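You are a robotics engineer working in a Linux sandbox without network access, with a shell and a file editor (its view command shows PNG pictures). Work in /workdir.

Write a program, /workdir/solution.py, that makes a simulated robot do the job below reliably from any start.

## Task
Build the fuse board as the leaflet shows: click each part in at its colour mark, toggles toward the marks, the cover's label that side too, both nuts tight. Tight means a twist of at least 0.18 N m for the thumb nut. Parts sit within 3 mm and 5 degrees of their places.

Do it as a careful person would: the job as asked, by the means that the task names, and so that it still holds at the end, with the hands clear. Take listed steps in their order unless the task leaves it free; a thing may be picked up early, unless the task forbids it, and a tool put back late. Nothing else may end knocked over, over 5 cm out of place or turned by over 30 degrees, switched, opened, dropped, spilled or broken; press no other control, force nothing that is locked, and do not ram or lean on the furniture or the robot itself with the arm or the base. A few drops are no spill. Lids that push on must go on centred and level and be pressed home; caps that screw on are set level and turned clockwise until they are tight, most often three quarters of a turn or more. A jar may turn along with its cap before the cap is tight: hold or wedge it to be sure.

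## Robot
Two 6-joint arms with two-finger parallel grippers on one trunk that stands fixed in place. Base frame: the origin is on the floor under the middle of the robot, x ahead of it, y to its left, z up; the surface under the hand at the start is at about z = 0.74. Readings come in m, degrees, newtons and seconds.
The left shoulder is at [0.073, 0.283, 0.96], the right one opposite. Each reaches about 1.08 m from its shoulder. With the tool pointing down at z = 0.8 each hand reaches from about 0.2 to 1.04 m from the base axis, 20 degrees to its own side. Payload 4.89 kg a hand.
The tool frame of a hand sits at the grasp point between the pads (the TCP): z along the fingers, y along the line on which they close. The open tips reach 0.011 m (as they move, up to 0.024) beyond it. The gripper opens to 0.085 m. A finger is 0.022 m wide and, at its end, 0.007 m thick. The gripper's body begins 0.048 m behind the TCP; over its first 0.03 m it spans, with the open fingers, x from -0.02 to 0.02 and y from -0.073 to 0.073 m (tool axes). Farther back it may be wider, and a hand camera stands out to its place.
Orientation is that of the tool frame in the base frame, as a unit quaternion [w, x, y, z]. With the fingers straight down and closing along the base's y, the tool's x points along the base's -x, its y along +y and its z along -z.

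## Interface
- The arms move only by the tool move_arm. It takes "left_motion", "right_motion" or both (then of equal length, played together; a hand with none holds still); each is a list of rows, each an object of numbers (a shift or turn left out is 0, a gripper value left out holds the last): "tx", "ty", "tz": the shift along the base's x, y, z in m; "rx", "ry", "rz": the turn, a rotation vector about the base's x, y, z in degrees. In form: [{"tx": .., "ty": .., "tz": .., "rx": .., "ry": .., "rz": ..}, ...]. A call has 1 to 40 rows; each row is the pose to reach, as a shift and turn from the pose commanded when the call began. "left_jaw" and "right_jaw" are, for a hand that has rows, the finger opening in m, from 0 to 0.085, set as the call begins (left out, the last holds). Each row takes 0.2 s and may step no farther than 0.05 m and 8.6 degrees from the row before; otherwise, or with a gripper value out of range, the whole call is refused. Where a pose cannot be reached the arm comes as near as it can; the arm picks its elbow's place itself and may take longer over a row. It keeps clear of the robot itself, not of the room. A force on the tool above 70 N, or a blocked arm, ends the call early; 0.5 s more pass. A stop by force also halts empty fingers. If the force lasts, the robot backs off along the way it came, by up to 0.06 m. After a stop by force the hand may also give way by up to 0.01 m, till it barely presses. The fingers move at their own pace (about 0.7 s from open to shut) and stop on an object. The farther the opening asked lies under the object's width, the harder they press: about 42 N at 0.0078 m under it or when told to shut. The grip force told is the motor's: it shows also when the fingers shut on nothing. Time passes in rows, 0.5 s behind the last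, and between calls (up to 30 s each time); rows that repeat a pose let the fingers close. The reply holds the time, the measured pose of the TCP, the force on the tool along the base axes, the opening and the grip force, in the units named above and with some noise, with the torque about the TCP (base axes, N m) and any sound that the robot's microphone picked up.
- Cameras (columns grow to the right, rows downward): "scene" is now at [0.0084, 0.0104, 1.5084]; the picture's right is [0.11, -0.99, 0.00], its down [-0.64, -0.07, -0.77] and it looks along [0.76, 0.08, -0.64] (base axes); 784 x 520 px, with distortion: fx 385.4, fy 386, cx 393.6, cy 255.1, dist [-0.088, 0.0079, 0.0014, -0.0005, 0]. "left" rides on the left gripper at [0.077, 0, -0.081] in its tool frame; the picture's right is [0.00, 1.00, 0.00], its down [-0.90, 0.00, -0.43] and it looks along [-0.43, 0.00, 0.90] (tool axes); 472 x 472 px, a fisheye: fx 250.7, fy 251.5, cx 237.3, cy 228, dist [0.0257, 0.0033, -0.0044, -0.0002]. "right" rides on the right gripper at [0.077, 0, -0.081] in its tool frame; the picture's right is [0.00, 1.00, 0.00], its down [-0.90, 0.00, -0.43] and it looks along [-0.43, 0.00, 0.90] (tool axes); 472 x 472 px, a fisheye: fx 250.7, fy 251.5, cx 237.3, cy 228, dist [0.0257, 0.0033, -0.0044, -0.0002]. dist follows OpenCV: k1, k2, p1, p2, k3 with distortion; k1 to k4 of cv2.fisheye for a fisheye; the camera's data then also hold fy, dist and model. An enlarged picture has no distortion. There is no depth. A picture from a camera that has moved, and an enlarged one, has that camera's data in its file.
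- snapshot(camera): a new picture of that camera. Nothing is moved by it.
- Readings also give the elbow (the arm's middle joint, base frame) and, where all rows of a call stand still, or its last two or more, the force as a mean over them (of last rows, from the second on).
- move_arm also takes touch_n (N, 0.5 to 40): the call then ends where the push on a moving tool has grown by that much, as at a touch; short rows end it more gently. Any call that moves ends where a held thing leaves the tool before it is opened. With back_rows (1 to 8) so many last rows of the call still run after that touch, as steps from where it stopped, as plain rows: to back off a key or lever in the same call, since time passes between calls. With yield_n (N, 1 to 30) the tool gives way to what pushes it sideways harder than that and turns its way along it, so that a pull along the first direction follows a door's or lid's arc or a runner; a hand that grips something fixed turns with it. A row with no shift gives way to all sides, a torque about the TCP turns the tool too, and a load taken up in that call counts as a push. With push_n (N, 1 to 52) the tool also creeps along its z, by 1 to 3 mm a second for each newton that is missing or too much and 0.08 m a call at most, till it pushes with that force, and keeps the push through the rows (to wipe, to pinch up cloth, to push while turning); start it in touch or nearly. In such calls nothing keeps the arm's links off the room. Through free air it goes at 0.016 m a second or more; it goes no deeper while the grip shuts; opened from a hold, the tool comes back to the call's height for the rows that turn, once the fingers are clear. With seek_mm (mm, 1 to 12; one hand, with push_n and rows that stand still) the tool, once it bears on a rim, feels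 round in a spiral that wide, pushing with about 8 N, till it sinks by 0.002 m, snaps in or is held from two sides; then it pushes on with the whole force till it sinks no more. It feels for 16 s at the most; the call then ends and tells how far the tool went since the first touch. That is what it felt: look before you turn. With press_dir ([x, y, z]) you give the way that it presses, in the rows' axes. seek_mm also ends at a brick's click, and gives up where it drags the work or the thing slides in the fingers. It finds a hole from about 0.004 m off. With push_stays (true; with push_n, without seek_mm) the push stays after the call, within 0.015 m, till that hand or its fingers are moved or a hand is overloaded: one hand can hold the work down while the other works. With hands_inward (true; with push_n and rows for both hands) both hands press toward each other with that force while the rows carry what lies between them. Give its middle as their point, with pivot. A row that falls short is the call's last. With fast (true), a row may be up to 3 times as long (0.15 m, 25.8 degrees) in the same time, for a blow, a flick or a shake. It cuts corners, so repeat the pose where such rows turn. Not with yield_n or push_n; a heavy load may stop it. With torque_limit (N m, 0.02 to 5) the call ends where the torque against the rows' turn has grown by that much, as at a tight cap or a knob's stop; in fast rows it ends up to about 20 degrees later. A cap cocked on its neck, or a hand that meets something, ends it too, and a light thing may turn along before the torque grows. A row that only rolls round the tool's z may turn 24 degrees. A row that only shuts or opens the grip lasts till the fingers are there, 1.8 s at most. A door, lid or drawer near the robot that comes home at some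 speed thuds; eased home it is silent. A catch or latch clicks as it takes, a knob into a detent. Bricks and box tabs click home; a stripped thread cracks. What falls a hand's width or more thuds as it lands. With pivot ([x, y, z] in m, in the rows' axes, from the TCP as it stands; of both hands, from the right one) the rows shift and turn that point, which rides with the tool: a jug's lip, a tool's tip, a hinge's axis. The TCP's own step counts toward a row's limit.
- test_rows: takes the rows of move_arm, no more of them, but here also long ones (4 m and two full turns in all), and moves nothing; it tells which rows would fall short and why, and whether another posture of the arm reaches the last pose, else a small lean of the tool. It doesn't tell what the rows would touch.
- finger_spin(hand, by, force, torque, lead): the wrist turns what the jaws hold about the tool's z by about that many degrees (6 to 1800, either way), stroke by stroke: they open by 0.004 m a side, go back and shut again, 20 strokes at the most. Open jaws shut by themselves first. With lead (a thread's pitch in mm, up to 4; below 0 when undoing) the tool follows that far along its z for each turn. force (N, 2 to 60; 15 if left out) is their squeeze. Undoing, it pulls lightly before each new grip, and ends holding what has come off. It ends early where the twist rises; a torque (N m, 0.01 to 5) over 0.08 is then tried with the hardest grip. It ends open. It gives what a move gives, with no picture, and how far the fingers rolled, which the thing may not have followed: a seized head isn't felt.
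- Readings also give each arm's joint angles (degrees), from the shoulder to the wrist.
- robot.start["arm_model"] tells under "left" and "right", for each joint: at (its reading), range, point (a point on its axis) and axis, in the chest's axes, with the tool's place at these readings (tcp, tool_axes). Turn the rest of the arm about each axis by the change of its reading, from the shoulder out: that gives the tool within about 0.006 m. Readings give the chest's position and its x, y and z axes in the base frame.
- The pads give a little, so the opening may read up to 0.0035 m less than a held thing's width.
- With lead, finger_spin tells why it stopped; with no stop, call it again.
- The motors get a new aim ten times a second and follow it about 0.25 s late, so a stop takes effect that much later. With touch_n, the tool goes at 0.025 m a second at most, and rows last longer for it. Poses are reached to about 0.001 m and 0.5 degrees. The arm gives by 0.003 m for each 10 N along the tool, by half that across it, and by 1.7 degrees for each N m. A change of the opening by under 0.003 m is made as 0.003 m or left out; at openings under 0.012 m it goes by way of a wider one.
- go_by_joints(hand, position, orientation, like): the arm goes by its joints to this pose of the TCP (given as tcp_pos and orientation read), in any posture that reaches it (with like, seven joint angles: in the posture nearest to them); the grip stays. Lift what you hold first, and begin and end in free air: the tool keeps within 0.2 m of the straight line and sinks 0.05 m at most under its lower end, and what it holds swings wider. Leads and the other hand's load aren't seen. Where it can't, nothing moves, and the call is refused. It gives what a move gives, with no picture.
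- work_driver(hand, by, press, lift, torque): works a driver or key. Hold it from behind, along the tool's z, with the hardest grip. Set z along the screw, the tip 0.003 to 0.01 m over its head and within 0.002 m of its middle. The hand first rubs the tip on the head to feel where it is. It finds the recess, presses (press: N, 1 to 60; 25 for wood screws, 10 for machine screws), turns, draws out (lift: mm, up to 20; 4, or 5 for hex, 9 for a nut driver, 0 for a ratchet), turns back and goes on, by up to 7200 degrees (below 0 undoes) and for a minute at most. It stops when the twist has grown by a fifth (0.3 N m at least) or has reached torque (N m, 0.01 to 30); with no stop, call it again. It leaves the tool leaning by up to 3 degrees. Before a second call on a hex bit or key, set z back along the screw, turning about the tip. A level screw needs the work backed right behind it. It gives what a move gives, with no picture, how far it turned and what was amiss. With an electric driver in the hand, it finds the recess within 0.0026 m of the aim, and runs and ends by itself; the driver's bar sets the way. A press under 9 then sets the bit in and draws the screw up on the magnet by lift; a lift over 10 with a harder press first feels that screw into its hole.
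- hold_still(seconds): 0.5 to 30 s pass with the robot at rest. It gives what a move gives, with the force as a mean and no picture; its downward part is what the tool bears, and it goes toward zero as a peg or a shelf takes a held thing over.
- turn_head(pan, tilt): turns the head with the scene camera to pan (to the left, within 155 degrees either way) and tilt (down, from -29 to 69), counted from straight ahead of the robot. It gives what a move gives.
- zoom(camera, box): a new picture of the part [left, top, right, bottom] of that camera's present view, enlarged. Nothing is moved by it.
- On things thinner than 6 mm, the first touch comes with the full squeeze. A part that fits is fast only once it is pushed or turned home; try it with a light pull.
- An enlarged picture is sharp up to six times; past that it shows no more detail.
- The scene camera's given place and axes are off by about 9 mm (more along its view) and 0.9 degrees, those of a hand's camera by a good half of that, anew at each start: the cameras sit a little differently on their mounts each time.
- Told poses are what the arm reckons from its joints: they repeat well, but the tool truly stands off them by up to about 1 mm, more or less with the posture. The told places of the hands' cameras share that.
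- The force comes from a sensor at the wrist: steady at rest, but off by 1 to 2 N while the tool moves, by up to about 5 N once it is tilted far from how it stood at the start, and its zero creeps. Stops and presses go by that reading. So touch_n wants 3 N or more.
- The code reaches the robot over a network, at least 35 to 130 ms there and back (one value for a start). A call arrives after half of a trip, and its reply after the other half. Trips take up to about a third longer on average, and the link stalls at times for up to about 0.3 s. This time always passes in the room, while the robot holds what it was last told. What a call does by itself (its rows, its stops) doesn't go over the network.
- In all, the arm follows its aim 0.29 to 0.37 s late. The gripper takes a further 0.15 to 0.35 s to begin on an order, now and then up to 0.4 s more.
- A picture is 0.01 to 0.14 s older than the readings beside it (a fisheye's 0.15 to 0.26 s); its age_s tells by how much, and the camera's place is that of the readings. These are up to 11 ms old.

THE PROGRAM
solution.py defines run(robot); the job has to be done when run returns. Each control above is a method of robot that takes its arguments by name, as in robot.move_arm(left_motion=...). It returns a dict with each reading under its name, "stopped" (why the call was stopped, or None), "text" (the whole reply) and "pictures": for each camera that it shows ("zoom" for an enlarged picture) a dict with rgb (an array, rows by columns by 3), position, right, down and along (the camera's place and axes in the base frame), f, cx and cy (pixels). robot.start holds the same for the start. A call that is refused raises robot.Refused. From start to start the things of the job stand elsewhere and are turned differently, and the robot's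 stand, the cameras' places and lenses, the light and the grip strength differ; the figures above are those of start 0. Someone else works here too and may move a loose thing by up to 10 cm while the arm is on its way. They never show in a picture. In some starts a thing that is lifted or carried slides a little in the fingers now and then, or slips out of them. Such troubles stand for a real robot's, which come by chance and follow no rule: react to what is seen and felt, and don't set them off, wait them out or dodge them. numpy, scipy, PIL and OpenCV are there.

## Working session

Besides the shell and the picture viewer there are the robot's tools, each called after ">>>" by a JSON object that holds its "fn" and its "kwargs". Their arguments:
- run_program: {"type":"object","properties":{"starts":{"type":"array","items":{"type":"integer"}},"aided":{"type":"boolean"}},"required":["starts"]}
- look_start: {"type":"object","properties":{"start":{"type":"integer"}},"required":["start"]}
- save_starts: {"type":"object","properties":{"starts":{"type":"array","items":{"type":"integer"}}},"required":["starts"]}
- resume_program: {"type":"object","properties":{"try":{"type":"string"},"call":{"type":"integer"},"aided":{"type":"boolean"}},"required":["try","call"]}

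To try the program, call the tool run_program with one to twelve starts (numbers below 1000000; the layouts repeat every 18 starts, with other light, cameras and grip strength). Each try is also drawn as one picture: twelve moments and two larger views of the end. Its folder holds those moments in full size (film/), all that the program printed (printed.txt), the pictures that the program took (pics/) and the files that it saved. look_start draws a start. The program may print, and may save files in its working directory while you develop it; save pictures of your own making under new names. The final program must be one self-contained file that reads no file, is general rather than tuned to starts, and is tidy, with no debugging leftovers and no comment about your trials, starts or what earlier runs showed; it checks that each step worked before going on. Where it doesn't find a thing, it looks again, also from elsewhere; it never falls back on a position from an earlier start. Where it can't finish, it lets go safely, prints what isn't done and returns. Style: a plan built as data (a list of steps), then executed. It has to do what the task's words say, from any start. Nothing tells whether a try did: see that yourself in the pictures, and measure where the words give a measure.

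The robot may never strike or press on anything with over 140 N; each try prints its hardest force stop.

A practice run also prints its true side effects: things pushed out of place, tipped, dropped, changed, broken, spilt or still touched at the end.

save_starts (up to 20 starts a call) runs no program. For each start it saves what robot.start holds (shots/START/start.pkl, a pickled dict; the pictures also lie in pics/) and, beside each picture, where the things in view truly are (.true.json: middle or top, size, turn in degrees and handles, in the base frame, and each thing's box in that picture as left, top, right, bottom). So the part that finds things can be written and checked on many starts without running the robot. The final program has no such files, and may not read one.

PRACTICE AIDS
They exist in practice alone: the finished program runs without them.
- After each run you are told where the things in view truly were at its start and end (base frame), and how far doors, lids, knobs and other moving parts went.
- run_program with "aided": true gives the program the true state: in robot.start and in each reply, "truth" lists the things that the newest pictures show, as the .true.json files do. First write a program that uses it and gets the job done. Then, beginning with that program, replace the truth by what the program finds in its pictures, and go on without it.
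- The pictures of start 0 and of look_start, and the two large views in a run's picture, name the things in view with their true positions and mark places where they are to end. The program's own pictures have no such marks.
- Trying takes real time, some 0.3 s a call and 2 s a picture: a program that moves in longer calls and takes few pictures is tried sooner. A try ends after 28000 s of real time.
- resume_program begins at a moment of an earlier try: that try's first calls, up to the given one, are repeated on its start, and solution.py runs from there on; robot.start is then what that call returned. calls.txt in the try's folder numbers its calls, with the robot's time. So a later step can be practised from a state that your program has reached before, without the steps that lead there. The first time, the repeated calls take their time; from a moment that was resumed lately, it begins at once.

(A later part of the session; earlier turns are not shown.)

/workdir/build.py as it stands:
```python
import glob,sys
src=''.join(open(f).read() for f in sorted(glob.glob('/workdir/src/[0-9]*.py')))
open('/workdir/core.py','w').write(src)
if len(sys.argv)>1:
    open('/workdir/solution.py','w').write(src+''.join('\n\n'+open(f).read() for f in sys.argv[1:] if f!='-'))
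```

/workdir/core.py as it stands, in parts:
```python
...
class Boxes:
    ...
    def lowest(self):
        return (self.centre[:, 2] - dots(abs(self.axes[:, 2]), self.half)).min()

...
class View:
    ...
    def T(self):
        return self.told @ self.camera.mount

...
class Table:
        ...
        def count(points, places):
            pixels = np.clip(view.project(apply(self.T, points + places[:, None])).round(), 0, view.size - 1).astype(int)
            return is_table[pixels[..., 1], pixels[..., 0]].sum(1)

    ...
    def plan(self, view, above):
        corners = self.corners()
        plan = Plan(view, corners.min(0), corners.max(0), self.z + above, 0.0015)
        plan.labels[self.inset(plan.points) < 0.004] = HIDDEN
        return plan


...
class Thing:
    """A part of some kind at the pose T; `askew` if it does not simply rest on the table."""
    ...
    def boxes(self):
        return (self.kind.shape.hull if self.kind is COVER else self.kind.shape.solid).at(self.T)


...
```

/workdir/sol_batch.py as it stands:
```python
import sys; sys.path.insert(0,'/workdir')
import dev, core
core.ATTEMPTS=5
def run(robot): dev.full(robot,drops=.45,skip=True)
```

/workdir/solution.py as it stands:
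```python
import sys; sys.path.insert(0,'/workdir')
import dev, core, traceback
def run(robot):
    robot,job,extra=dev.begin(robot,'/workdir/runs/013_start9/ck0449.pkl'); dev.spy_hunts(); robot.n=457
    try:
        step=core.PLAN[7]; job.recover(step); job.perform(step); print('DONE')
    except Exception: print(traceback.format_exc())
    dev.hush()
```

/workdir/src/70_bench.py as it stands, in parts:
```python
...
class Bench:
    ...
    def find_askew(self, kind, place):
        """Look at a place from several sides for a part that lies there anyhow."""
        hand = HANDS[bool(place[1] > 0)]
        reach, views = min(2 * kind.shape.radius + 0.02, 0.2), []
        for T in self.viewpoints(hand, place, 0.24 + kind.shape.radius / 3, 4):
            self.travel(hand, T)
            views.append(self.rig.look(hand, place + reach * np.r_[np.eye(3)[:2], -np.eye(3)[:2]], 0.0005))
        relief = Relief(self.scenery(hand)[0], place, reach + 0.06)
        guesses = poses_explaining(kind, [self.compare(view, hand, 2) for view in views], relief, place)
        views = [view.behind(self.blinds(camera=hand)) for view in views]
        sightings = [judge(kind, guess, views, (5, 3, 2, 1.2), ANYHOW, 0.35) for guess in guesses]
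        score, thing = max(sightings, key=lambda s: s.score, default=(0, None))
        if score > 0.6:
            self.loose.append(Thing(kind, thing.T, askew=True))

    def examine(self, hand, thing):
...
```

View /workdir/v/a.jpg

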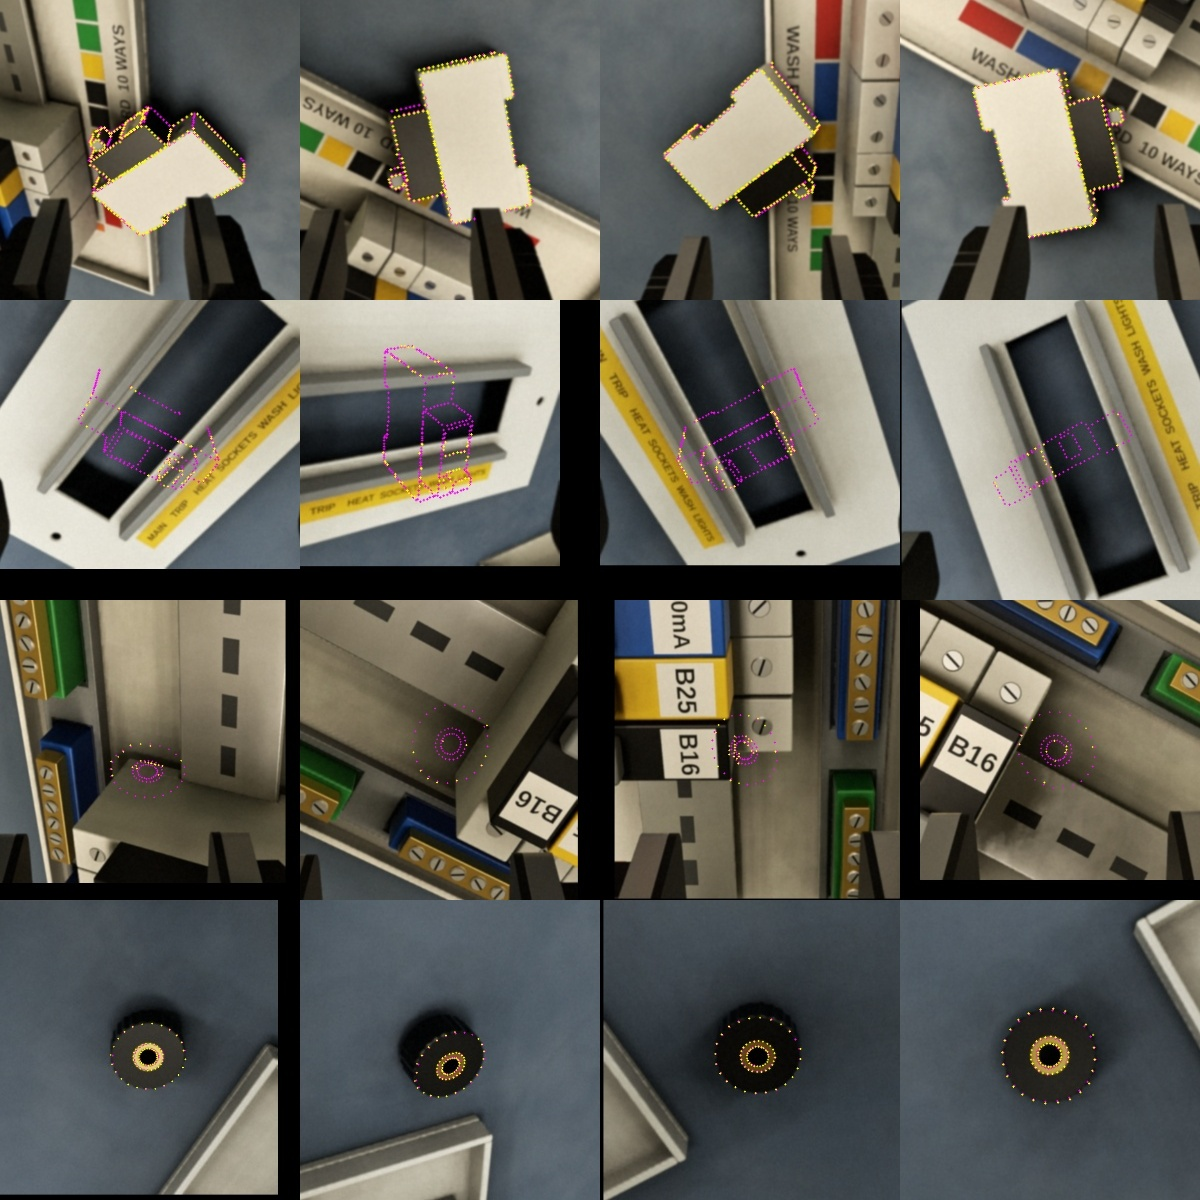

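```bash
cd /workdir && python3 - <<'EOF'
def sub(f,a,b,n=1):
    s=open(f).read(); assert s.count(a)>=1,(f,a); assert n!=1 or s.count(a)==1,(f,a,s.count(a)); open(f,'w').write(s.replace(a,b))
sub('src/70_bench.py','''            self.loose.append(Thing(kind, thing.T, askew=True))
''','''            thing.askew = abs(thing.T[2, :3]).max() < 0.9995 or thing.boxes.lowest() > self.table.z + 0.002
            self.loose.append(thing)
''')
EOF
python3 build.py && cp sol_batch.py solution.py
```

```text
(no output)
```

>>> {"fn": "run_program", "kwargs": {"starts": [20,22,24,29,33,34], "aided": true}}

```text
start 20: the program ran to its end; ended at 3893 s after 2341 calls; force stops 1, the hardest at 70 N; side effects: none; picture: runs/015_start20/film.png
truly, at the start (base frame, m): fuse board cover middle [0.805, 0.41, 0.769], turned 167.0 degrees; main switch middle [0.92, -0.349, 0.758], turned -45.0 degrees; trip switch middle [0.693, -0.178, 0.758], turned 61.0 degrees; yellow breaker middle [0.893, -0.223, 0.749], turned 148.0 degrees; black breaker middle [0.935, -0.09, 0.749], turned 160.0 degrees; black breaker middle [0.921, 0.004, 0.749], turned -84.0 degrees; yellow breaker middle [0.6, -0.293, 0.749], turned 86.0 degrees; green breaker middle [0.605, -0.405, 0.749], turned -59.0 degrees; green breaker middle [0.792, -0.38, 0.749], turned 81.0 degrees; end stop middle [0.634, -0.061, 0.745], turned 30.0 degrees; thumb nut middle [0.564, 0.349, 0.748], turned 161.0 degrees; end stop middle [0.781, -0.285, 0.745], turned 7.0 degrees; thumb nut middle [0.605, 0.121, 0.748], turned 133.0 degrees; neutral bar middle [0.614, 0.048, 0.747], turned -111.0 degrees; neutral bar middle [0.926, 0.135, 0.747], turned -46.0 degrees; earth bar middle [0.577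, 0.193, 0.747], turned 150.0 degrees
truly, at the end (base frame, m): fuse board cover middle [0.77, 0.056, 0.784], turned -90.0 degrees; main switch middle [0.77, 0.128, 0.784], turned -90.0 degrees; trip switch middle [0.77, 0.091, 0.784], turned -90.0 degrees; yellow breaker middle [0.77, 0.064, 0.784], turned -90.0 degrees; black breaker middle [0.77, 0.047, 0.784], turned -90.0 degrees; black breaker middle [0.77, 0.029, 0.784], turned -90.0 degrees; yellow breaker middle [0.77, 0.01, 0.784], turned -90.0 degrees; green breaker middle [0.77, -0.025, 0.784], turned -90.0 degrees; green breaker middle [0.77, -0.007, 0.784], turned -90.0 degrees; end stop middle [0.769, -0.04, 0.765], turned 90.0 degrees; thumb nut middle [0.77, 0.183, 0.806], turned 17.0 degrees; end stop middle [0.77, 0.151, 0.765], turned 90.0 degrees; thumb nut middle [0.846, -0.032, 0.811], turned -89.0 degrees; neutral bar middle [0.833, 0.055, 0.758], turned -90.0 degrees; neutral bar middle [0.833, 0.131, 0.758], turned -90.0 degrees; earth bar middle [0.832, -0.021, 0.758], turned 90.0 degrees

start 22: the program ran to its end; ended at 3569 s after 2420 calls; force stops 2, the hardest at 70 N; side effects: none; picture: runs/015_start22/film.png
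truly, at the start (base frame, m): fuse board cover middle [0.871, 0.383, 0.769], turned -82.0 degrees; main switch middle [0.978, -0.008, 0.758], turned -10.0 degrees; trip switch middle [0.93, -0.46, 0.758], turned 48.0 degrees; yellow breaker middle [0.702, -0.457, 0.749], turned -138.0 degrees; black breaker middle [1.001, -0.262, 0.749], turned 116.0 degrees; black breaker middle [0.609, -0.321, 0.749], turned 121.0 degrees; yellow breaker middle [0.822, -0.226, 0.749], turned -85.0 degrees; green breaker middle [0.967, -0.146, 0.749], turned 156.0 degrees; green breaker middle [0.633, -0.198, 0.749], turned -124.0 degrees; end stop middle [0.732, -0.268, 0.745], turned 13.0 degrees; thumb nut middle [0.718, 0.252, 0.748], turned 15.0 degrees; end stop middle [0.837, -0.408, 0.745], turned 82.0 degrees; thumb nut middle [0.65, 0.202, 0.748], turned 92.0 degrees; neutral bar middle [0.676, 0.134, 0.747], turned 111.0 degrees; neutral bar middle [0.642, -0.012, 0.747], turned -29.0 degrees; earth bar middle [0.689, 0.321, 0.747], turned -150.0 degrees
truly, at the end (base frame, m): fuse board cover middle [0.819, 0.051, 0.784], turned -90.0 degrees; main switch middle [0.996, -0.023, 0.758], turned 1.0 degrees; trip switch middle [0.82, 0.088, 0.784], turned -90.0 degrees; yellow breaker middle [0.82, 0.06, 0.784], turned -90.0 degrees; black breaker middle [0.82, 0.024, 0.784], turned -90.0 degrees; black breaker middle [0.82, 0.042, 0.784], turned -90.0 degrees; yellow breaker middle [0.819, 0.006, 0.784], turned -90.0 degrees; green breaker middle [0.819, -0.012, 0.784], turned -90.0 degrees; green breaker middle [0.819, -0.03, 0.784], turned -90.0 degrees; end stop middle [0.819, 0.146, 0.765], turned 90.0 degrees; thumb nut middle [0.819, 0.178, 0.806], turned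 -154.0 degrees; end stop middle [0.819, -0.044, 0.765], turned -90.0 degrees; thumb nut middle [0.819, -0.076, 0.806], turned -34.0 degrees; neutral bar middle [0.882, 0.051, 0.758], turned 90.0 degrees; neutral bar middle [0.882, 0.127, 0.758], turned -90.0 degrees; earth bar middle [0.882, -0.025, 0.758], turned -90.0 degrees

start 24: the program ran to its end; ended at 2820 s after 2102 calls; force stops 2, the hardest at 87 N; side effects: none; picture: runs/015_start24/film.png
truly, at the start (base frame, m): fuse board cover middle [0.844, 0.383, 0.769], turned 29.0 degrees; main switch middle [0.824, -0.231, 0.758], turned 83.0 degrees; trip switch middle [0.723, -0.442, 0.758], turned 77.0 degrees; yellow breaker middle [0.619, -0.403, 0.749], turned 49.0 degrees; black breaker middle [0.955, -0.447, 0.749], turned -99.0 degrees; black breaker middle [0.678, -0.26, 0.749], turned 143.0 degrees; yellow breaker middle [0.835, -0.516, 0.749], turned -94.0 degrees; green breaker middle [0.828, -0.354, 0.749], turned -30.0 degrees; green breaker middle [0.928, -0.148, 0.749], turned -1.0 degrees; end stop middle [0.64, -0.165, 0.745], turned -153.0 degrees; thumb nut middle [0.567, 0.347, 0.748], turned -170.0 degrees; end stop middle [0.575, -0.26, 0.745], turned -121.0 degrees; thumb nut middle [0.743, 0.201, 0.748], turned -81.0 degrees; neutral bar middle [0.603, 0.16, 0.747], turned 42.0 degrees; neutral bar middle [0.579, -0.334, 0.747], turned 140.0 degrees; earth bar middle [0.626, -0.085, 0.747], turned -151.0 degrees
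truly, at the end (base frame, m): fuse board cover middle [0.77, 0.0, 0.784], turned -90.0 degrees; main switch middle [0.77, 0.073, 0.784], turned -89.0 degrees; trip switch middle [0.77, 0.036, 0.784], turned -90.0 degrees; yellow breaker middle [0.771, -0.045, 0.784], turned -90.0 degrees; black breaker middle [0.771, -0.027, 0.784], turned -90.0 degrees; black breaker middle [0.77, -0.009, 0.784], turned -90.0 degrees; yellow breaker middle [0.771, 0.009, 0.784], turned -90.0 degrees; green breaker middle [0.771, -0.081, 0.784], turned -90.0 degrees; green breaker middle [0.77, -0.063, 0.784], turned -90.0 degrees; end stop middle [0.77, 0.095, 0.765], turned 91.0 degrees; thumb nut middle [0.616, 0.0, 0.748], turned -53.0 degrees; end stop middle [0.77, -0.095, 0.765], turned 90.0 degrees; thumb nut middle [0.63, -0.076, 0.748], turned -3.0 degrees; neutral bar middle [0.833, 0.076, 0.758], turned 91.0 degrees; neutral bar middle [0.607, 0.086, 0.747], turned -137.0 degrees; earth bar middle [0.833, -0.076, 0.758], turned 90.0 degrees

start 29: the program ran to its end; ended at 5974 s after 3926 calls; force stops 0; side effects: none; picture: runs/015_start29/film.png
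truly, at the start (base frame, m): fuse board cover middle [0.69, 0.219, 0.769], turned -92.0 degrees; main switch middle [0.784, -0.118, 0.758], turned -71.0 degrees; trip switch middle [0.474, -0.444, 0.758], turned 152.0 degrees; yellow breaker middle [0.788, -0.385, 0.749], turned 174.0 degrees; black breaker middle [0.785, -0.514, 0.749], turned -131.0 degrees; black breaker middle [0.781, -0.244, 0.749], turned 125.0 degrees; yellow breaker middle [0.664, -0.328, 0.749], turned 89.0 degrees; green breaker middle [0.449, -0.566, 0.749], turned -8.0 degrees; green breaker middle [0.599, -0.592, 0.749], turned 157.0 degrees; end stop middle [0.488, -0.297, 0.745], turned -39.0 degrees; thumb nut middle [0.521, 0.167, 0.748], turned -168.0 degrees; end stop middle [0.585, -0.447, 0.745], turned 162.0 degrees; thumb nut middle [0.449, 0.171, 0.748], turned -24.0 degrees; neutral bar middle [0.473, -0.19, 0.747], turned 132.0 degrees; neutral bar middle [0.451, -0.075, 0.747], turned 159.0 degrees; earth bar middle [0.473, 0.007, 0.747], turned -110.0 degrees
truly, at the end (base frame, m): fuse board cover middle [0.621, -0.099, 0.784], turned -90.0 degrees; main switch middle [0.62, -0.027, 0.784], turned -90.0 degrees; trip switch middle [0.62, -0.063, 0.784], turned -90.0 degrees; yellow breaker middle [0.621, -0.144, 0.784], turned -90.0 degrees; black breaker middle [0.621, -0.108, 0.784], turned -90.0 degrees; black breaker middle [0.621, -0.126, 0.784], turned -90.0 degrees; yellow breaker middle [0.621, -0.09, 0.784], turned -90.0 degrees; green breaker middle [0.621, -0.18, 0.784], turned -90.0 degrees; green breaker middle [0.621, -0.162, 0.784], turned -90.0 degrees; end stop middle [0.621, -0.194, 0.765], turned -90.0 degrees; thumb nut middle [0.395, -0.016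, 0.753], turned 111.0 degrees; end stop middle [0.631, -0.294, 0.745], turned -144.0 degrees; thumb nut middle [0.62, 0.028, 0.806], turned -162.0 degrees; neutral bar middle [0.683, -0.023, 0.758], turned 90.0 degrees; neutral bar middle [0.683, -0.099, 0.758], turned 90.0 degrees; earth bar middle [0.684, -0.175, 0.758], turned -90.0 degrees

start 33: the program ran to its end; ended at 3116 s after 2501 calls; force stops 0; side effects: none; picture: runs/015_start33/film.png
truly, at the start (base frame, m): fuse board cover middle [0.613, 0.27, 0.769], turned -97.0 degrees; main switch middle [0.777, 0.011, 0.758], turned -148.0 degrees; trip switch middle [0.479, -0.581, 0.758], turned 95.0 degrees; yellow breaker middle [0.683, -0.367, 0.749], turned -97.0 degrees; black breaker middle [0.676, -0.5, 0.749], turned 125.0 degrees; black breaker middle [0.539, -0.282, 0.749], turned 85.0 degrees; yellow breaker middle [0.558, -0.38, 0.749], turned 63.0 degrees; green breaker middle [0.768, -0.254, 0.749], turned 21.0 degrees; green breaker middle [0.827, -0.566, 0.749], turned 4.0 degrees; end stop middle [0.45, -0.385, 0.745], turned 163.0 degrees; thumb nut middle [0.429, 0.197, 0.748], turned -148.0 degrees; end stop middle [0.477, -0.083, 0.745], turned -119.0 degrees; thumb nut middle [0.476, -0.007, 0.748], turned -86.0 degrees; neutral bar middle [0.463, 0.305, 0.747], turned 106.0 degrees; neutral bar middle [0.694, -0.449, 0.747], turned 160.0 degrees; earth bar middle [0.445, -0.201, 0.747], turned -121.0 degrees
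truly, at the end (base frame, m): fuse board cover middle [0.61, -0.479, 0.769], turned -180.0 degrees; main switch middle [0.622, -0.028, 0.784], turned -90.0 degrees; trip switch middle [0.781, -0.009, 0.775], turned 90.0 degrees; yellow breaker middle [0.622, -0.144, 0.784], turned -90.0 degrees; black breaker middle [0.622, -0.109, 0.784], turned -90.0 degrees; black breaker middle [0.623, -0.127, 0.784], turned -90.0 degrees; yellow breaker middle [0.623, -0.09, 0.784], turned -90.0 degrees; green breaker middle [0.623, -0.18, 0.784], turned -90.0 degrees; green breaker middle [0.622, -0.162, 0.784], turned -90.0 degrees; end stop middle [0.623, -0.195, 0.765], turned 89.0 degrees; thumb nut middle [0.429, 0.197, 0.748], turned -148.0 degrees; end stop middle [0.601, 0.019, 0.759], turned -23.0 degrees; thumb nut middle [0.476, -0.007, 0.748], turned -86.0 degrees; neutral bar middle [0.685, -0.099, 0.758], turned -90.0 degrees; neutral bar middle [0.685, -0.023, 0.758], turned -90.0 degrees; earth bar middle [0.685, -0.175, 0.758], turned 90.0 degrees

start 34: the program ran to its end; ended at 3086 s after 1957 calls; force stops 0; side effects: none; picture: runs/015_start34/film.png
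truly, at the start (base frame, m): fuse board cover middle [0.728, 0.457, 0.769], turned -82.0 degrees; main switch middle [0.745, -0.117, 0.758], turned -148.0 degrees; trip switch middle [0.537, -0.301, 0.758], turned 82.0 degrees; yellow breaker middle [0.832, -0.255, 0.749], turned -168.0 degrees; black breaker middle [0.532, -0.406, 0.749], turned 128.0 degrees; black breaker middle [0.615, -0.217, 0.749], turned 147.0 degrees; yellow breaker middle [0.639, -0.368, 0.749], turned -10.0 degrees; green breaker middle [0.822, -0.065, 0.749], turned -174.0 degrees; green breaker middle [0.717, -0.233, 0.749], turned -46.0 degrees; end stop middle [0.691, -0.334, 0.745], turned -126.0 degrees; thumb nut middle [0.581, 0.413, 0.748], turned 38.0 degrees; end stop middle [0.791, -0.418, 0.745], turned 76.0 degrees; thumb nut middle [0.543, 0.33, 0.748], turned -168.0 degrees; neutral bar middle [0.496, 0.02, 0.747], turned -102.0 degrees; neutral bar middle [0.616, -0.128, 0.747], turned -180.0 degrees; earth bar middle [0.528, -0.117, 0.747], turned -164.0 degrees
truly, at the end (base frame, m): fuse board cover middle [0.617, -0.287, 0.769], turned 90.0 degrees; main switch middle [0.672, 0.173, 0.784], turned -90.0 degrees; trip switch middle [0.672, 0.137, 0.784], turned -89.0 degrees; yellow breaker middle [0.671, 0.109, 0.784], turned -90.0 degrees; black breaker middle [0.673, 0.091, 0.784], turned -90.0 degrees; black breaker middle [0.672, 0.073, 0.784], turned -90.0 degrees; yellow breaker middle [0.673, 0.055, 0.784], turned -90.0 degrees; green breaker middle [0.673, 0.019, 0.784], turned -90.0 degrees; green breaker middle [0.673, 0.037, 0.784], turned -90.0 degrees; end stop middle [0.671, 0.195, 0.765], turned -90.0 degrees; thumb nut middle [0.671, 0.227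, 0.806], turned -47.0 degrees; end stop middle [0.672, 0.005, 0.765], turned -89.0 degrees; thumb nut middle [0.672, -0.027, 0.806], turned -150.0 degrees; neutral bar middle [0.735, 0.1, 0.758], turned 90.0 degrees; neutral bar middle [0.735, 0.176, 0.758], turned 90.0 degrees; earth bar middle [0.735, 0.024, 0.758], turned -90.0 degrees
```

```bash
cd /workdir; cat > sum.sh <<'EOF'
#!/bin/bash
# sum.sh RUN [width] [lines] [pattern to drop]
for d in runs/$1*; do echo "== $d: $(grep -c '^STEP' $d/printed.txt) steps"; awk '/^STEP/{s=$2;next} !/^  #|^   fit|^ *$|^CKPT|^PLAN|^SURVEY|^  File|^    |^HUNT.*none$/{print s": "$0}' $d/printed.txt | grep -v "${4:-zzzz}" | sed -E "s/^([0-9]+): (neutral bar|earth bar|[a-z]+ breaker|[a-z]+ switch|end stop|cover|thumb nut): /\1: /; s/the (left|right) hand did not arrive \(stopped in row [0-9]+ \((left|right) hand\)://; s/the force on the tool changed.*/TOUCH/; s/the held thing left.*/SLIP/; s/INJECTED drop at/DROP/; s/ at \[[^]]*\] views[0-9] guesses/ g/; s/ [0-9.]+s FOUND [a-z ]+/ /; s/ missing \[\]//; s/ askew \[\]//; s/survey #([0-9]+)-([0-9]+)/sv \1-\2/; s/'//g; s/ +/ /g" | cut -c1-${2:-150} | awk '{k=$1; $1=""; if(k!=p){printf "%s%s",(NR>1?"\n":""),k; p=k} else printf " |"; printf "%s",$0} END{print ""}' | head -${3:-24}; done
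EOF
./sum.sh 015 90
```

```text
== runs/015_start20: 16 steps
: sv 79-115
0: it is not in the fingers as it was | BOARD MOVED [-8.12 -0.78 0.01 -0.05 0.04 -0.18] | sv 170-206
4: DROP [-0.112 -0.087] | BOARD MOVED [ 0.24 -1.8 0. -0.14 0.03 -0.36] | sv 376-412
6: DROP [0.039 0.001] | HUNT #576 black breaker g7 [-1 0 -2][0 0 1][0. 0.01 1. ] | sv 514-576 askew [black breaker]
10: DROP [0.124 0.004] | HUNT #809 green breaker g2 [ 1 0 -1][0 0 1][-0.12 -0.13 0.98] | sv 757-809 askew [green breaker]
11: it has slid too far in the fingers | sv 907-943
12: DROP [0.033 0.043] | BOARD MOVED [ 0.49 -2.55 0. -0.02 0.1 -0. ] | sv 995-1031
14: DROP [-0.121 0.083] | BOARD MOVED [-0.05 -2.52 -0. 0. -0.1 0.04] | HUNT #1189 thumb nut g8 [-1 0 -1][0 0 1][-0. -0.01 1. ] | sv 1127-1189 askew [thumb nut]
15: DROP [0.09 0.062] | BOARD MOVED [-0.04 -3.28 0.01 -0.1 0.04 -0.14] | sv 1245-1281 | the thumb nut is not where it was | BOARD MOVED [ 0.18 1.05 0. -0. 0. -0.1 ] | sv 1290-1638 missing [thumb nut] | none in sight that can be gripped | BOARD MOVED [-0.09 -1.19 -0. 0. -0. 0.05] | sv 1644-1989 missing [thumb nut] | none in sight that can be gripped | BOARD MOVED [ 0.13 1.05 0. -0. 0. -0.05] | sv 1995-2341 missing [thumb nut] | none in sight that can be gripped | GIVEUP the thumb nut could not be fitted | ALLDONE
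== runs/015_start22: 16 steps
: HUNT #130 main switch g2 [-1 0 0][1 0 0][ 1. -0. 0.] | sv 79-130
0: SLIP | HUNT #197 main switch g2 [-1 0 0][1 0 0][ 1. -0. 0.] | sv 146-197 | DROP [-0.073 0.016] | HUNT #277 main switch g2 [-1 0 0][1 0 0][ 1. -0.01 0.01] | HUNT #287 neutral bar g1 [ 0 1 -1][0 0 1][ 0. -0.01 1. ] | sv 226-287 askew [neutral bar] | SLIP | HUNT #354 main switch g2 [-1 0 0][1 0 0][ 1. -0. 0.01] | sv 303-354
1: SLIP | HUNT #470 main switch g2 [-1 0 0][1 0 0][ 1. -0. 0.] | sv 419-470 | SLIP | HUNT #550 main switch g2 [-1 0 -1][1 0 0][ 1. -0. 0.] | HUNT #598 neutral bar g1 [ 0 1 -1][0 0 1][0. 0.01 1. ] | sv 499-598 askew [neutral bar]
2: DROP [0.066 0.009] | HUNT #714 main switch g1 [-1 0 0][1 0 0][ 1. -0. 0.] | sv 663-714 | SLIP | HUNT #780 main switch g1 [-1 0 -1][1 0 0][ 1. -0. 0.01] | HUNT #790 earth bar g2 [ 0 1 -1][ 0 -1 0][-0.3 -0.95 -0.06] | sv 729-790 askew [earth bar]
3: SLIP | sv 853-1043 missing [main switch] | none in sight that can be gripped | sv 1049-1239 missing [main switch] | none in sight that can be gripped | sv 1245-1435 missing [main switch] | none in sight that can be gripped | sv 1441-1631 missing [main switch] | none in sight that can be gripped | GIVEUP the main switch could not be fitted
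6: no free way for the right hand | BOARD MOVED [ 0.38 -2.33 -0. 0.01 0.01 -0.47] | sv 1764-1800
10: DROP [ 0.047 -0.018] | BOARD MOVED [ 0.09 -2.05 -0. 0.06 -0.1 -0.41] | HUNT #2040 green breaker g2 [ 0 1 -2][ 0 1 -1][-0.03 0.69 -0.73] | sv 1966-2040 askew [green breaker] | the board is not where it was | sv 2095-2131
13: DROP [ 0.044 -0.044] | HUNT #2321 cover g2 [ 0 1 -1][0 0 1][-0. 0.33 0.94] | sv 2257-2321 askew [cover]
15: ALLDONE
== runs/015_start24: 16 steps
: sv 79-115
1: DROP [0.004 0.079] | BOARD MOVED [-0.36 -2.89 -0.01 0.14 0.11 -0.1 ] | HUNT #229 neutral bar g4 [-2 -2 -1][ 0 -1 0][-0.32 -0.94 -0.09] | sv 178-229 askew [neutral bar] | SLIP | sv 257-293 | the neutral bar is not where it was | sv 303-339 | the fingers did not close on it | sv 353-389 | the neutral bar is not where it was | GIVEUP the neutral bar could not be fitted
2: SLIP | sv 419-455
6: SLIP | BOARD MOVED [ 0.17 -1.7 -0. 0.14 0.04 -0.21] | sv 617-653
9: SLIP | BOARD MOVED [ 0.01 -2.13 -0. 0.09 -0.05 -0.17] | sv 809-845 | SLIP | sv 860-896 | SLIP | sv 924-960
12: DROP [0.084 0.03 ] | BOARD MOVED [ 0.06 -2.64 -0. 0.06 0.08 -0.51] | sv 1101-1137 | the board is not where it was | sv 1188-1224
14: DROP [-0.169 -0.089] | BOARD MOVED [-0.23 -2.91 0. -0.01 0.07 -0.42] | HUNT #1357 thumb nut g8 [-1 -2 -1][0 0 1][-0. -0.02 1. ] | sv 1296-1357 | the board is not where it was | BOARD MOVED [-0.12 -0.51 -0. 0. 0. 0.05] | sv 1380-1416 | the board is not where it was | BOARD MOVED [ 0.13 0.53 0. -0. -0. -0.04] | sv 1441-1477 | the board is not where it was | BOARD MOVED [-0.13 -0.47 -0. -0. -0. 0.03] | sv 1500-1536 | the board is not where it was | GIVEUP the thumb nut could not be fitted
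15: the board is not where it was | BOARD MOVED [ 0.08 0.71 0. 0. -0. -0.02] | sv 1576-1772 | the board is not where it was | BOARD MOVED [-0.1 -0.6 -0. 0. 0. 0.04] | sv 1795-1831 | the board is not where it was | BOARD MOVED [ 0.12 0.53 0. -0. -0. -0.05] | HUNT #1917 thumb nut g8 [0 0 0][0 0 1][ 0.01 -0.02 1. ] | sv 1856-2025 | the board is not where it was | BOARD MOVED [-0.03 -0.53 -0. -0. 0. 0.05] | sv 2045-2081 | the board is not where it was | GIVEUP the thumb nut could not be fitted | ALLDONE
== runs/015_start29: 16 steps
: sv 79-115
2: DROP [0.156 0.101] | BOARD MOVED [ 0.77 2.02 -0. -0.09 -0.07 -0.11] | sv 209-245
3: SLIP | BOARD MOVED [ 0.77 1.31 -0. -0.08 -0.06 -0.09] | sv 305-341
4: DROP [-0.058 -0.026] | BOARD MOVED [ 0.44 1.84 -0. -0.07 -0. -0.06] | HUNT #442 trip switch g3 [0 1 1][-1 0 0][-0.98 0.19 -0.01] | sv 391-442 askew [trip switch] | SLIP | HUNT #524 thumb nut g8 [-1 0 -1][0 0 1][-0. -0. 1.] | sv 462-524
6: DROP [-0.051 -0.003] | BOARD MOVED [ 0.06 1.85 0. 0.03 0.07 -0.17] | HUNT #678 black breaker g3 [1 0 1][0 0 1][-0. -0.11 0.99] | sv 617-678 askew [black breaker]
7: SLIP | BOARD MOVED [ 0.22 1.72 -0. -0.06 -0.1 -0.15] | sv 731-767 | DROP [0.088 0.006] | HUNT #855 black breaker g3 [1 0 1][0 0 1][-0. -0.16 0.99] | HUNT #960 thumb nut g8 [-1 0 0][0 0 1][ 0.01 -0. 1. ] | sv 794-960 askew [black breaker]
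8: DROP [ 0.053 -0.007] | BOARD MOVED [ 0.11 1.9 -0. -0.12 -0.07 -0.21] | HUNT #1078 yellow breaker g3 [1 1 1][0 0 1][-0. 0.01 1. ] | sv 1027-1078 askew [yellow breaker]
9: SLIP | BOARD MOVED [-0.17 1.64 -0. -0.13 -0.12 -0.14] | HUNT #1294 thumb nut g8 [-1 0 0][0 0 1][-0.01 0.01 1. ] | sv 1145-1294
11: DROP [-0.106 0.023] | BOARD MOVED [ 0.02 2.41 0.01 0.13 -0.03 -0.19] | HUNT #1449 end stop g3 [-1 -1 -1][0 0 1][-0.01 -0.21 0.98] | HUNT #1545 thumb nut g8 [-1 0 0][0 0 1][ 0.01 -0.01 1. ] | sv 1397-1545 askew [end stop] | none in sight that can be gripped | HUNT #1604 end stop g1 [-1 -1 -1][ 0 0 -1][ 0. -0.21 -0.98] | sv 1552-1604 askew [end stop] | none in sight that can be gripped | HUNT #1663 end stop g2 [-1 -1 -1][0 0 1][-0. -0.21 0.98] | HUNT #1758 thumb nut g8 [-1 0 0][0 0 1][-0.01 0. 1. ] | sv 1611-1758 askew [end stop] | none in sight that can be gripped | HUNT #1817 end stop g1 [-1 -1 -1][ 0 0 -1][ 0. 0.21 -0.98] | sv 1765-1817 askew [end stop] | none in sight that can be gripped | GIVEUP the end stop could not be fitted
12: SLIP | HUNT #1884 end stop g2 [-1 -1 -1][0 0 1][-0.01 -0.2 0.98] | HUNT #2160 thumb nut g7 [-1 0 0][0 0 1][-0.01 -0. 1. ] | sv 1832-2160 askew [end stop] | SLIP | sv 2189-2225
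13: SLIP | BOARD MOVED [ 0.03 1.72 0. 0.09 -0.15 -0.16] | sv 2280-2316 | the board is not where it was | sv 2350-2386 | the board is not where it was | HUNT #2479 thumb nut g8 [-1 0 0][0 0 1][ 0.01 -0. 1. ] | sv 2419-2479
15: DROP [ 0.188 -0.017] | BOARD MOVED [ 0.63 2.46 0. 0.03 0.02 -0.47] | sv 2550-2893 missing [thumb nut] | none in sight that can be gripped | BOARD MOVED [ 0.06 0.09 -0. -0. 0. 0. ] | sv 2899-3232 missing [thumb nut] | none in sight that can be gripped | BOARD MOVED [-0.02 0.05 -0. 0. 0. -0. ] | sv 3238-3578 missing [thumb nut] | none in sight that can be gripped | BOARD MOVED [-0.01 -0.07 0. -0. 0. 0.01] | sv 3584-3926 missing [thumb nut] | none in sight that can be gripped | GIVEUP the thumb nut could not be fitted | ALLDONE
== runs/015_start33: 16 steps
: sv 79-115
2: DROP [0.108 0.086] | BOARD MOVED [-0.21 -2.29 -0. 0.02 -0.18 -0.17] | sv 228-264
4: SLIP | BOARD MOVED [-0.72 -3.09 0. 0. 0. -0.34] | sv 375-411 | DROP [-0.152 -0.023] | BOARD MOVED [ 0.12 0.16 0. -0. 0. -0.04] | sv 426-462 | SLIP | BOARD MOVED [ 0. 0.02 0. 0. -0. 0.01] | sv 492-528 | the board is not where it was | BOARD MOVED [ 0.07 -0.03 0. -0. 0. -0.01] | sv 551-587 | the board is not where it was | GIVEUP the trip switch could not be fitted
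9: DROP [0.074 0.016] | BOARD MOVED [-0.33 -3.18 -0.01 0.17 -0.12 -0.35] | HUNT #836 green breaker g1 [0 0 0][0 0 1][-0. -0.05 1. ] | sv 785-836 askew [green breaker] | it does not click | BOARD MOVED [-0.32 0.17 0. -0.02 0.01 -0.17] | sv 903-939 | the board is not where it was | BOARD MOVED [-0.41 0.49 -0. -0.04 -0.01 -0.23] | sv 981-1017
11: DROP [-0.091 -0.004] | BOARD MOVED [-0.54 -3.27 -0.01 0.12 -0.04 -0.33] | HUNT #1168 end stop g3 [ 1 2 -1][1 0 1][0.67 0.21 0.71] | sv 1116-1168 askew [end stop] | the board is not where it was | BOARD MOVED [-0.03 0.02 0. -0. 0. 0.02] | HUNT #1262 end stop g2 [ 1 2 -1][1 0 1][0.67 0.22 0.71] | sv 1210-1262 askew [end stop] | the board is not where it was | BOARD MOVED [ 0.04 0.4 0. -0. 0. 0.02] | HUNT #1338 end stop g2 [ 1 2 -1][1 0 1][0.67 0.22 0.71] | sv 1286-1338 askew [end stop] | the board is not where it was | BOARD MOVED [-0.1 -0.18 -0. -0. 0. -0.03] | HUNT #1416 end stop g2 [ 1 2 -1][1 0 1][0.67 0.21 0.71] | sv 1364-1416 askew [end stop] | the board is not where it was | GIVEUP the end stop could not be fitted
12: DROP [0.056 0.028] | BOARD MOVED [ 0.11 -0.13 -0. -0. 0. -0.02] | HUNT #1503 end stop g1 [-1 0 0][1 0 0][ 0.94 0.33 -0.12] | HUNT #1512 end stop g2 [ 1 2 -1][1 0 1][0.67 0.21 0.71] | sv 1452-1512 askew [end stop, end stop] | the board is not where it was | BOARD MOVED [-0.06 0.1 0. -0. 0. -0. ] | HUNT #1604 end stop g2 [ 1 2 -1][1 0 1][0.67 0.22 0.71] | sv 1552-1604 askew [end stop]
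13: it does not go down | BOARD MOVED [-0.52 -3.41 0. -0.01 0. -0.24] | HUNT #1727 end stop g3 [ 1 1 -1][1 0 1][0.75 0.26 0.61] | sv 1675-1727 askew [end stop] | the board is not where it was | BOARD MOVED [ 0.02 0.08 0. 0. -0. 0. ] | HUNT #1813 end stop g3 [ 1 1 -1][1 0 1][0.75 0.26 0.61] | sv 1761-1813 askew [end stop] | the board is not where it was | BOARD MOVED [ 0.1 0.58 0. -0. 0. -0.04] | HUNT #1901 end stop g2 [ 1 1 -1][1 0 1][0.75 0.26 0.61] | sv 1849-1901 askew [end stop] | it does not go down | BOARD MOVED [-0.94 -3.57 0. -0.03 0.1 0.08] | HUNT #2002 end stop g8 [ 1 2 -1][1 0 0][1. 0. 0.01] | sv 1950-2002 askew [end stop] | the board is not where it was | GIVEUP the cover could not be fitted
14: none in sight that can be gripped | BOARD MOVED [-0.12 -0.72 -0. -0. 0. -0.01] | HUNT #2087 end stop g3 [ 1 2 -1][1 0 0][ 1. -0. 0.] | sv 2035-2087 askew [end stop] | none in sight that can be gripped | BOARD MOVED [-0.31 -1.41 -0. -0. 0. -0.01] | HUNT #2146 end stop g2 [ 1 2 -1][1 0 0][ 1. -0. 0.] | sv 2094-2146 askew [end stop] | none in sight that can be gripped | BOARD MOVED [-0.17 -2.16 -0. -0. 0. -0.11] | HUNT #2205 end stop g4 [ 0 2 -1][1 0 0][ 1. -0. 0.] | sv 2153-2205 askew [end stop] | none in sight that can be gripped | BOARD MOVED [ 0.6 -2.12 -0.01 -0. 0. -0.54] | HUNT #2264 end stop g6 [ 1 2 -2][1 0 0][1. 0. 0.01] | sv 2212-2264 askew [end stop] | none in sight that can be gripped | GIVEUP the thumb nut could not be fitted
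15: none in sight that can be gripped | BOARD MOVED [ 0.68 -1.93 -0.01 -0. 0. -0.92] | HUNT #2323 end stop g6 [ 1 2 -1][-1 0 0][-1. 0. 0.] | sv 2271-2323 askew [end stop] | none in sight that can be gripped | HUNT #2382 end stop g8 [ 1 2 -1][-1 0 0][-1. -0. 0.] | sv 2330-2382 askew [end stop] | none in sight that can be gripped | HUNT #2441 end stop g8 [ 1 1 -1][-1 0 0][-1. -0. 0.] | sv 2389-2441 askew [end stop] | none in sight that can be gripped | HUNT #2500 end stop g8 [ 1 2 -1][-1 0 0][-1. -0. 0.01] | sv 2448-2500 askew [end stop] | none in sight that can be gripped | GIVEUP the thumb nut could not be fitted | ALLDONE
== runs/015_start34: 16 steps
: sv 79-115
1: the neutral bar is not where it was | HUNT #212 neutral bar g4 [ 0 -2 -1][ 0 -1 0][-0. -1. -0.01] | sv 161-212 | SLIP | sv 228-250 | no free way for the right hand | sv 284-306
2: DROP [0.034 0.086] | BOARD MOVED [-0.32 1.49 -0. -0.17 0.08 -0.56] | HUNT #406 earth bar g4 [-1 -2 0][ 0 -1 0][ 0. -1. 0.02] | sv 355-406 askew [earth bar]
5: SLIP | BOARD MOVED [ 0.02 2.72 -0.01 -0.12 0.07 -0.53] | sv 539-561 | DROP [-0.052 0.071] | sv 576-598
7: DROP [ 0.035 -0.01 ] | BOARD MOVED [-0.17 2.77 -0.01 -0.12 0.05 -0.49] | HUNT #795 black breaker g8 [ 0 -2 0][0 0 1][0. 0.17 0.99] | sv 709-795 askew [black breaker]
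8: SLIP | BOARD MOVED [-0.11 2.4 -0. -0.07 0.02 -0.46] | sv 879-915 | DROP [ 0.06 -0.093] | BOARD MOVED [-0.15 -0.12 -0. 0. -0. -0. ] | HUNT #994 yellow breaker g2 [ 0 -2 -1][0 0 1][ 0. -0.12 0.99] | sv 943-994 askew [yellow breaker] | SLIP | BOARD MOVED [ 0.07 0.06 0. 0. -0. 0.02] | sv 1024-1046
9: DROP [0.114 0.071] | BOARD MOVED [ 0.09 2.46 -0. -0. 0.09 -0.49] | HUNT #1163 green breaker g3 [1 1 0][-1 0 0][-0.95 0.01 -0.3 ] | sv 1111-1163 askew [green breaker]
13: SLIP | BOARD MOVED [-0.51 3.11 0.01 0.21 0.06 -0.55] | sv 1330-1352 | the board is not where it was | BOARD MOVED [ 0.01 0.11 0. 0. 0. -0.04] | sv 1387-1416 | the board is not where it was | BOARD MOVED [-0. -0.13 -0. 0. 0. 0. ] | sv 1449-1478 | the board is not where it was | BOARD MOVED [-0.07 0.16 0. -0. 0. 0.06] | sv 1511-1533 | the board is not where it was | GIVEUP the cover could not be fitted
14: the board is not where it was | BOARD MOVED [ 0.09 -0.07 0. -0. 0. -0.06] | HUNT #1909 thumb nut g8 [ 0 -1 0][0 0 1][ 0. -0. 1.] | sv 1588-1909
15: ALLDONE
```

```bash
cd /workdir && cat > slips.py <<'EOF'
import re,sys,glob,numpy as np
for d in sorted(sum([glob.glob(f'runs/{a}*') for a in sys.argv[1:]],[])):
    L=open(d+'/printed.txt').read().split('\n'); grip=None; n=0; out=[]; held=0
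    for l in L:
        if l.startswith('PLAN'): plan=l
        m=re.match(r'  #(\d+) t([\d.]+) r\d+ move_arm (\w+) n(\d+) (\{.*?\}) p\[([^\]]*)\].* o([\d.]+) (.*)',l)
        if not m: continue
        p=np.array(m[6].split(),float); j=re.search(r"_jaw': (-?[\d.]+)",m[5])
        if j and m[4]=='1' and float(j[1])<float(m[7])-.005: grip=(int(m[1]),float(m[2]),p); n+=1
        if 'held thing left' in l:
            w=re.search(r'PLAN (.*?) [\d.]+s .* w(\d+) lean (\S+)',plan)
            out.append(f"#{m[1]} g{n} {w[1][:6]} w{w[2]} L{w[3]}{'F' if plan.endswith('F') else ''} +{int(m[1])-grip[0]} dt{float(m[2])-grip[1]:.1f} row{re.search(r'row (.+?) ',l)[1]}/{m[4]} dxy{np.linalg.norm((p-grip[2])[:2])*1e3:.0f} dz{(p-grip[2])[2]*1e3:.0f}")
    print(d,n,'grips'); [print('   ',o) for o in out]
EOF
python3 slips.py 015 013
```

```text
runs/013_start2 5 grips
runs/013_start4 6 grips
runs/013_start6 19 grips
    #276 g8 main s w45 L0->0F +1 dt1.5 row4/4 dxy0 dz95
runs/013_start7 29 grips
runs/013_start9 17 grips
    #149 g3 neutra w56 L55->35 +1 dt1.6 row4/4 dxy0 dz96
    #457 g17 black  w45 L40->50 +2 dt5.1 row16/23 dxy137 dz150
runs/015_start20 45 grips
runs/015_start22 49 grips
    #138 g1 neutra w56 L50->40 +2 dt2.9 row4/21 dxy50 dz109
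    #295 g4 neutra w56 L1->0 +3 dt5.3 row6/7 dxy186 dz92
    #411 g8 neutra w56 L40->50 +2 dt6.4 row21/21 dxy36 dz101
    #491 g10 neutra w56 L0->0F +2 dt3.4 row6/9 dxy204 dz94
    #721 g15 earth  w56 L30->60 +2 dt4.8 row14/19 dxy224 dz101
    #845 g19 main s w80 L30->30 +1 dt1.7 row4/4 dxy0 dz95
runs/015_start24 52 grips
    #249 g6 neutra w56 L30->60 +1 dt1.5 row4/4 dxy1 dz95
    #411 g8 earth  w56 L0->0F +2 dt2.8 row4/15 dxy66 dz96
    #609 g17 black  w45 L0->0F +2 dt3.3 row5/15 dxy99 dz95
    #801 g26 green  w45 L0->0F +1 dt1.6 row4/4 dxy0 dz95
    #852 g27 green  w45 L0->0F +1 dt1.4 row4/4 dxy0 dz95
    #916 g29 green  w45 L40->50 +1 dt1.3 row4/4 dxy0 dz95
runs/015_start29 49 grips
    #297 g10 main s w45 L0->0F +1 dt1.3 row4/4 dxy0 dz95
    #453 g14 trip s w45 L51->40 +6 dt13.6 row2/4 dxy438 dz75
    #723 g22 black  w45 L40->50 +2 dt6.1 row22/22 dxy176 dz136
    #1137 g32 green  w45 L0->0F +1 dt1.3 row4/4 dxy0 dz93
    #1824 g39 end st w50 L60->30 +1 dt1.4 row4/4 dxy0 dz90
    #2181 g41 end st w50 L5->5F +2 dt3.4 row7/15 dxy101 dz94
    #2272 g44 cover w74 L0->0F +1 dt1.3 row4/4 dxy0 dz96
runs/015_start33 51 grips
    #367 g14 trip s w45 L0->0F +1 dt1.5 row4/4 dxy0 dz95
    #484 g17 trip s w45 L50->40 +4 dt8.9 row1/4 dxy31 dz103
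runs/015_start34 52 grips
    #220 g3 neutra w56 L40->50 +2 dt3.0 row5/26 dxy21 dz106
    #531 g16 yellow w45 L0->0F +1 dt1.4 row4/4 dxy0 dz95
    #871 g28 yellow w45 L0->0F +1 dt1.3 row4/4 dxy1 dz94
    #1016 g32 yellow w45 L0->0F +1 dt1.3 row4/4 dxy0 dz95
    #1322 g45 cover w74 L1->0F +1 dt1.4 row4/4 dxy0 dz94
```

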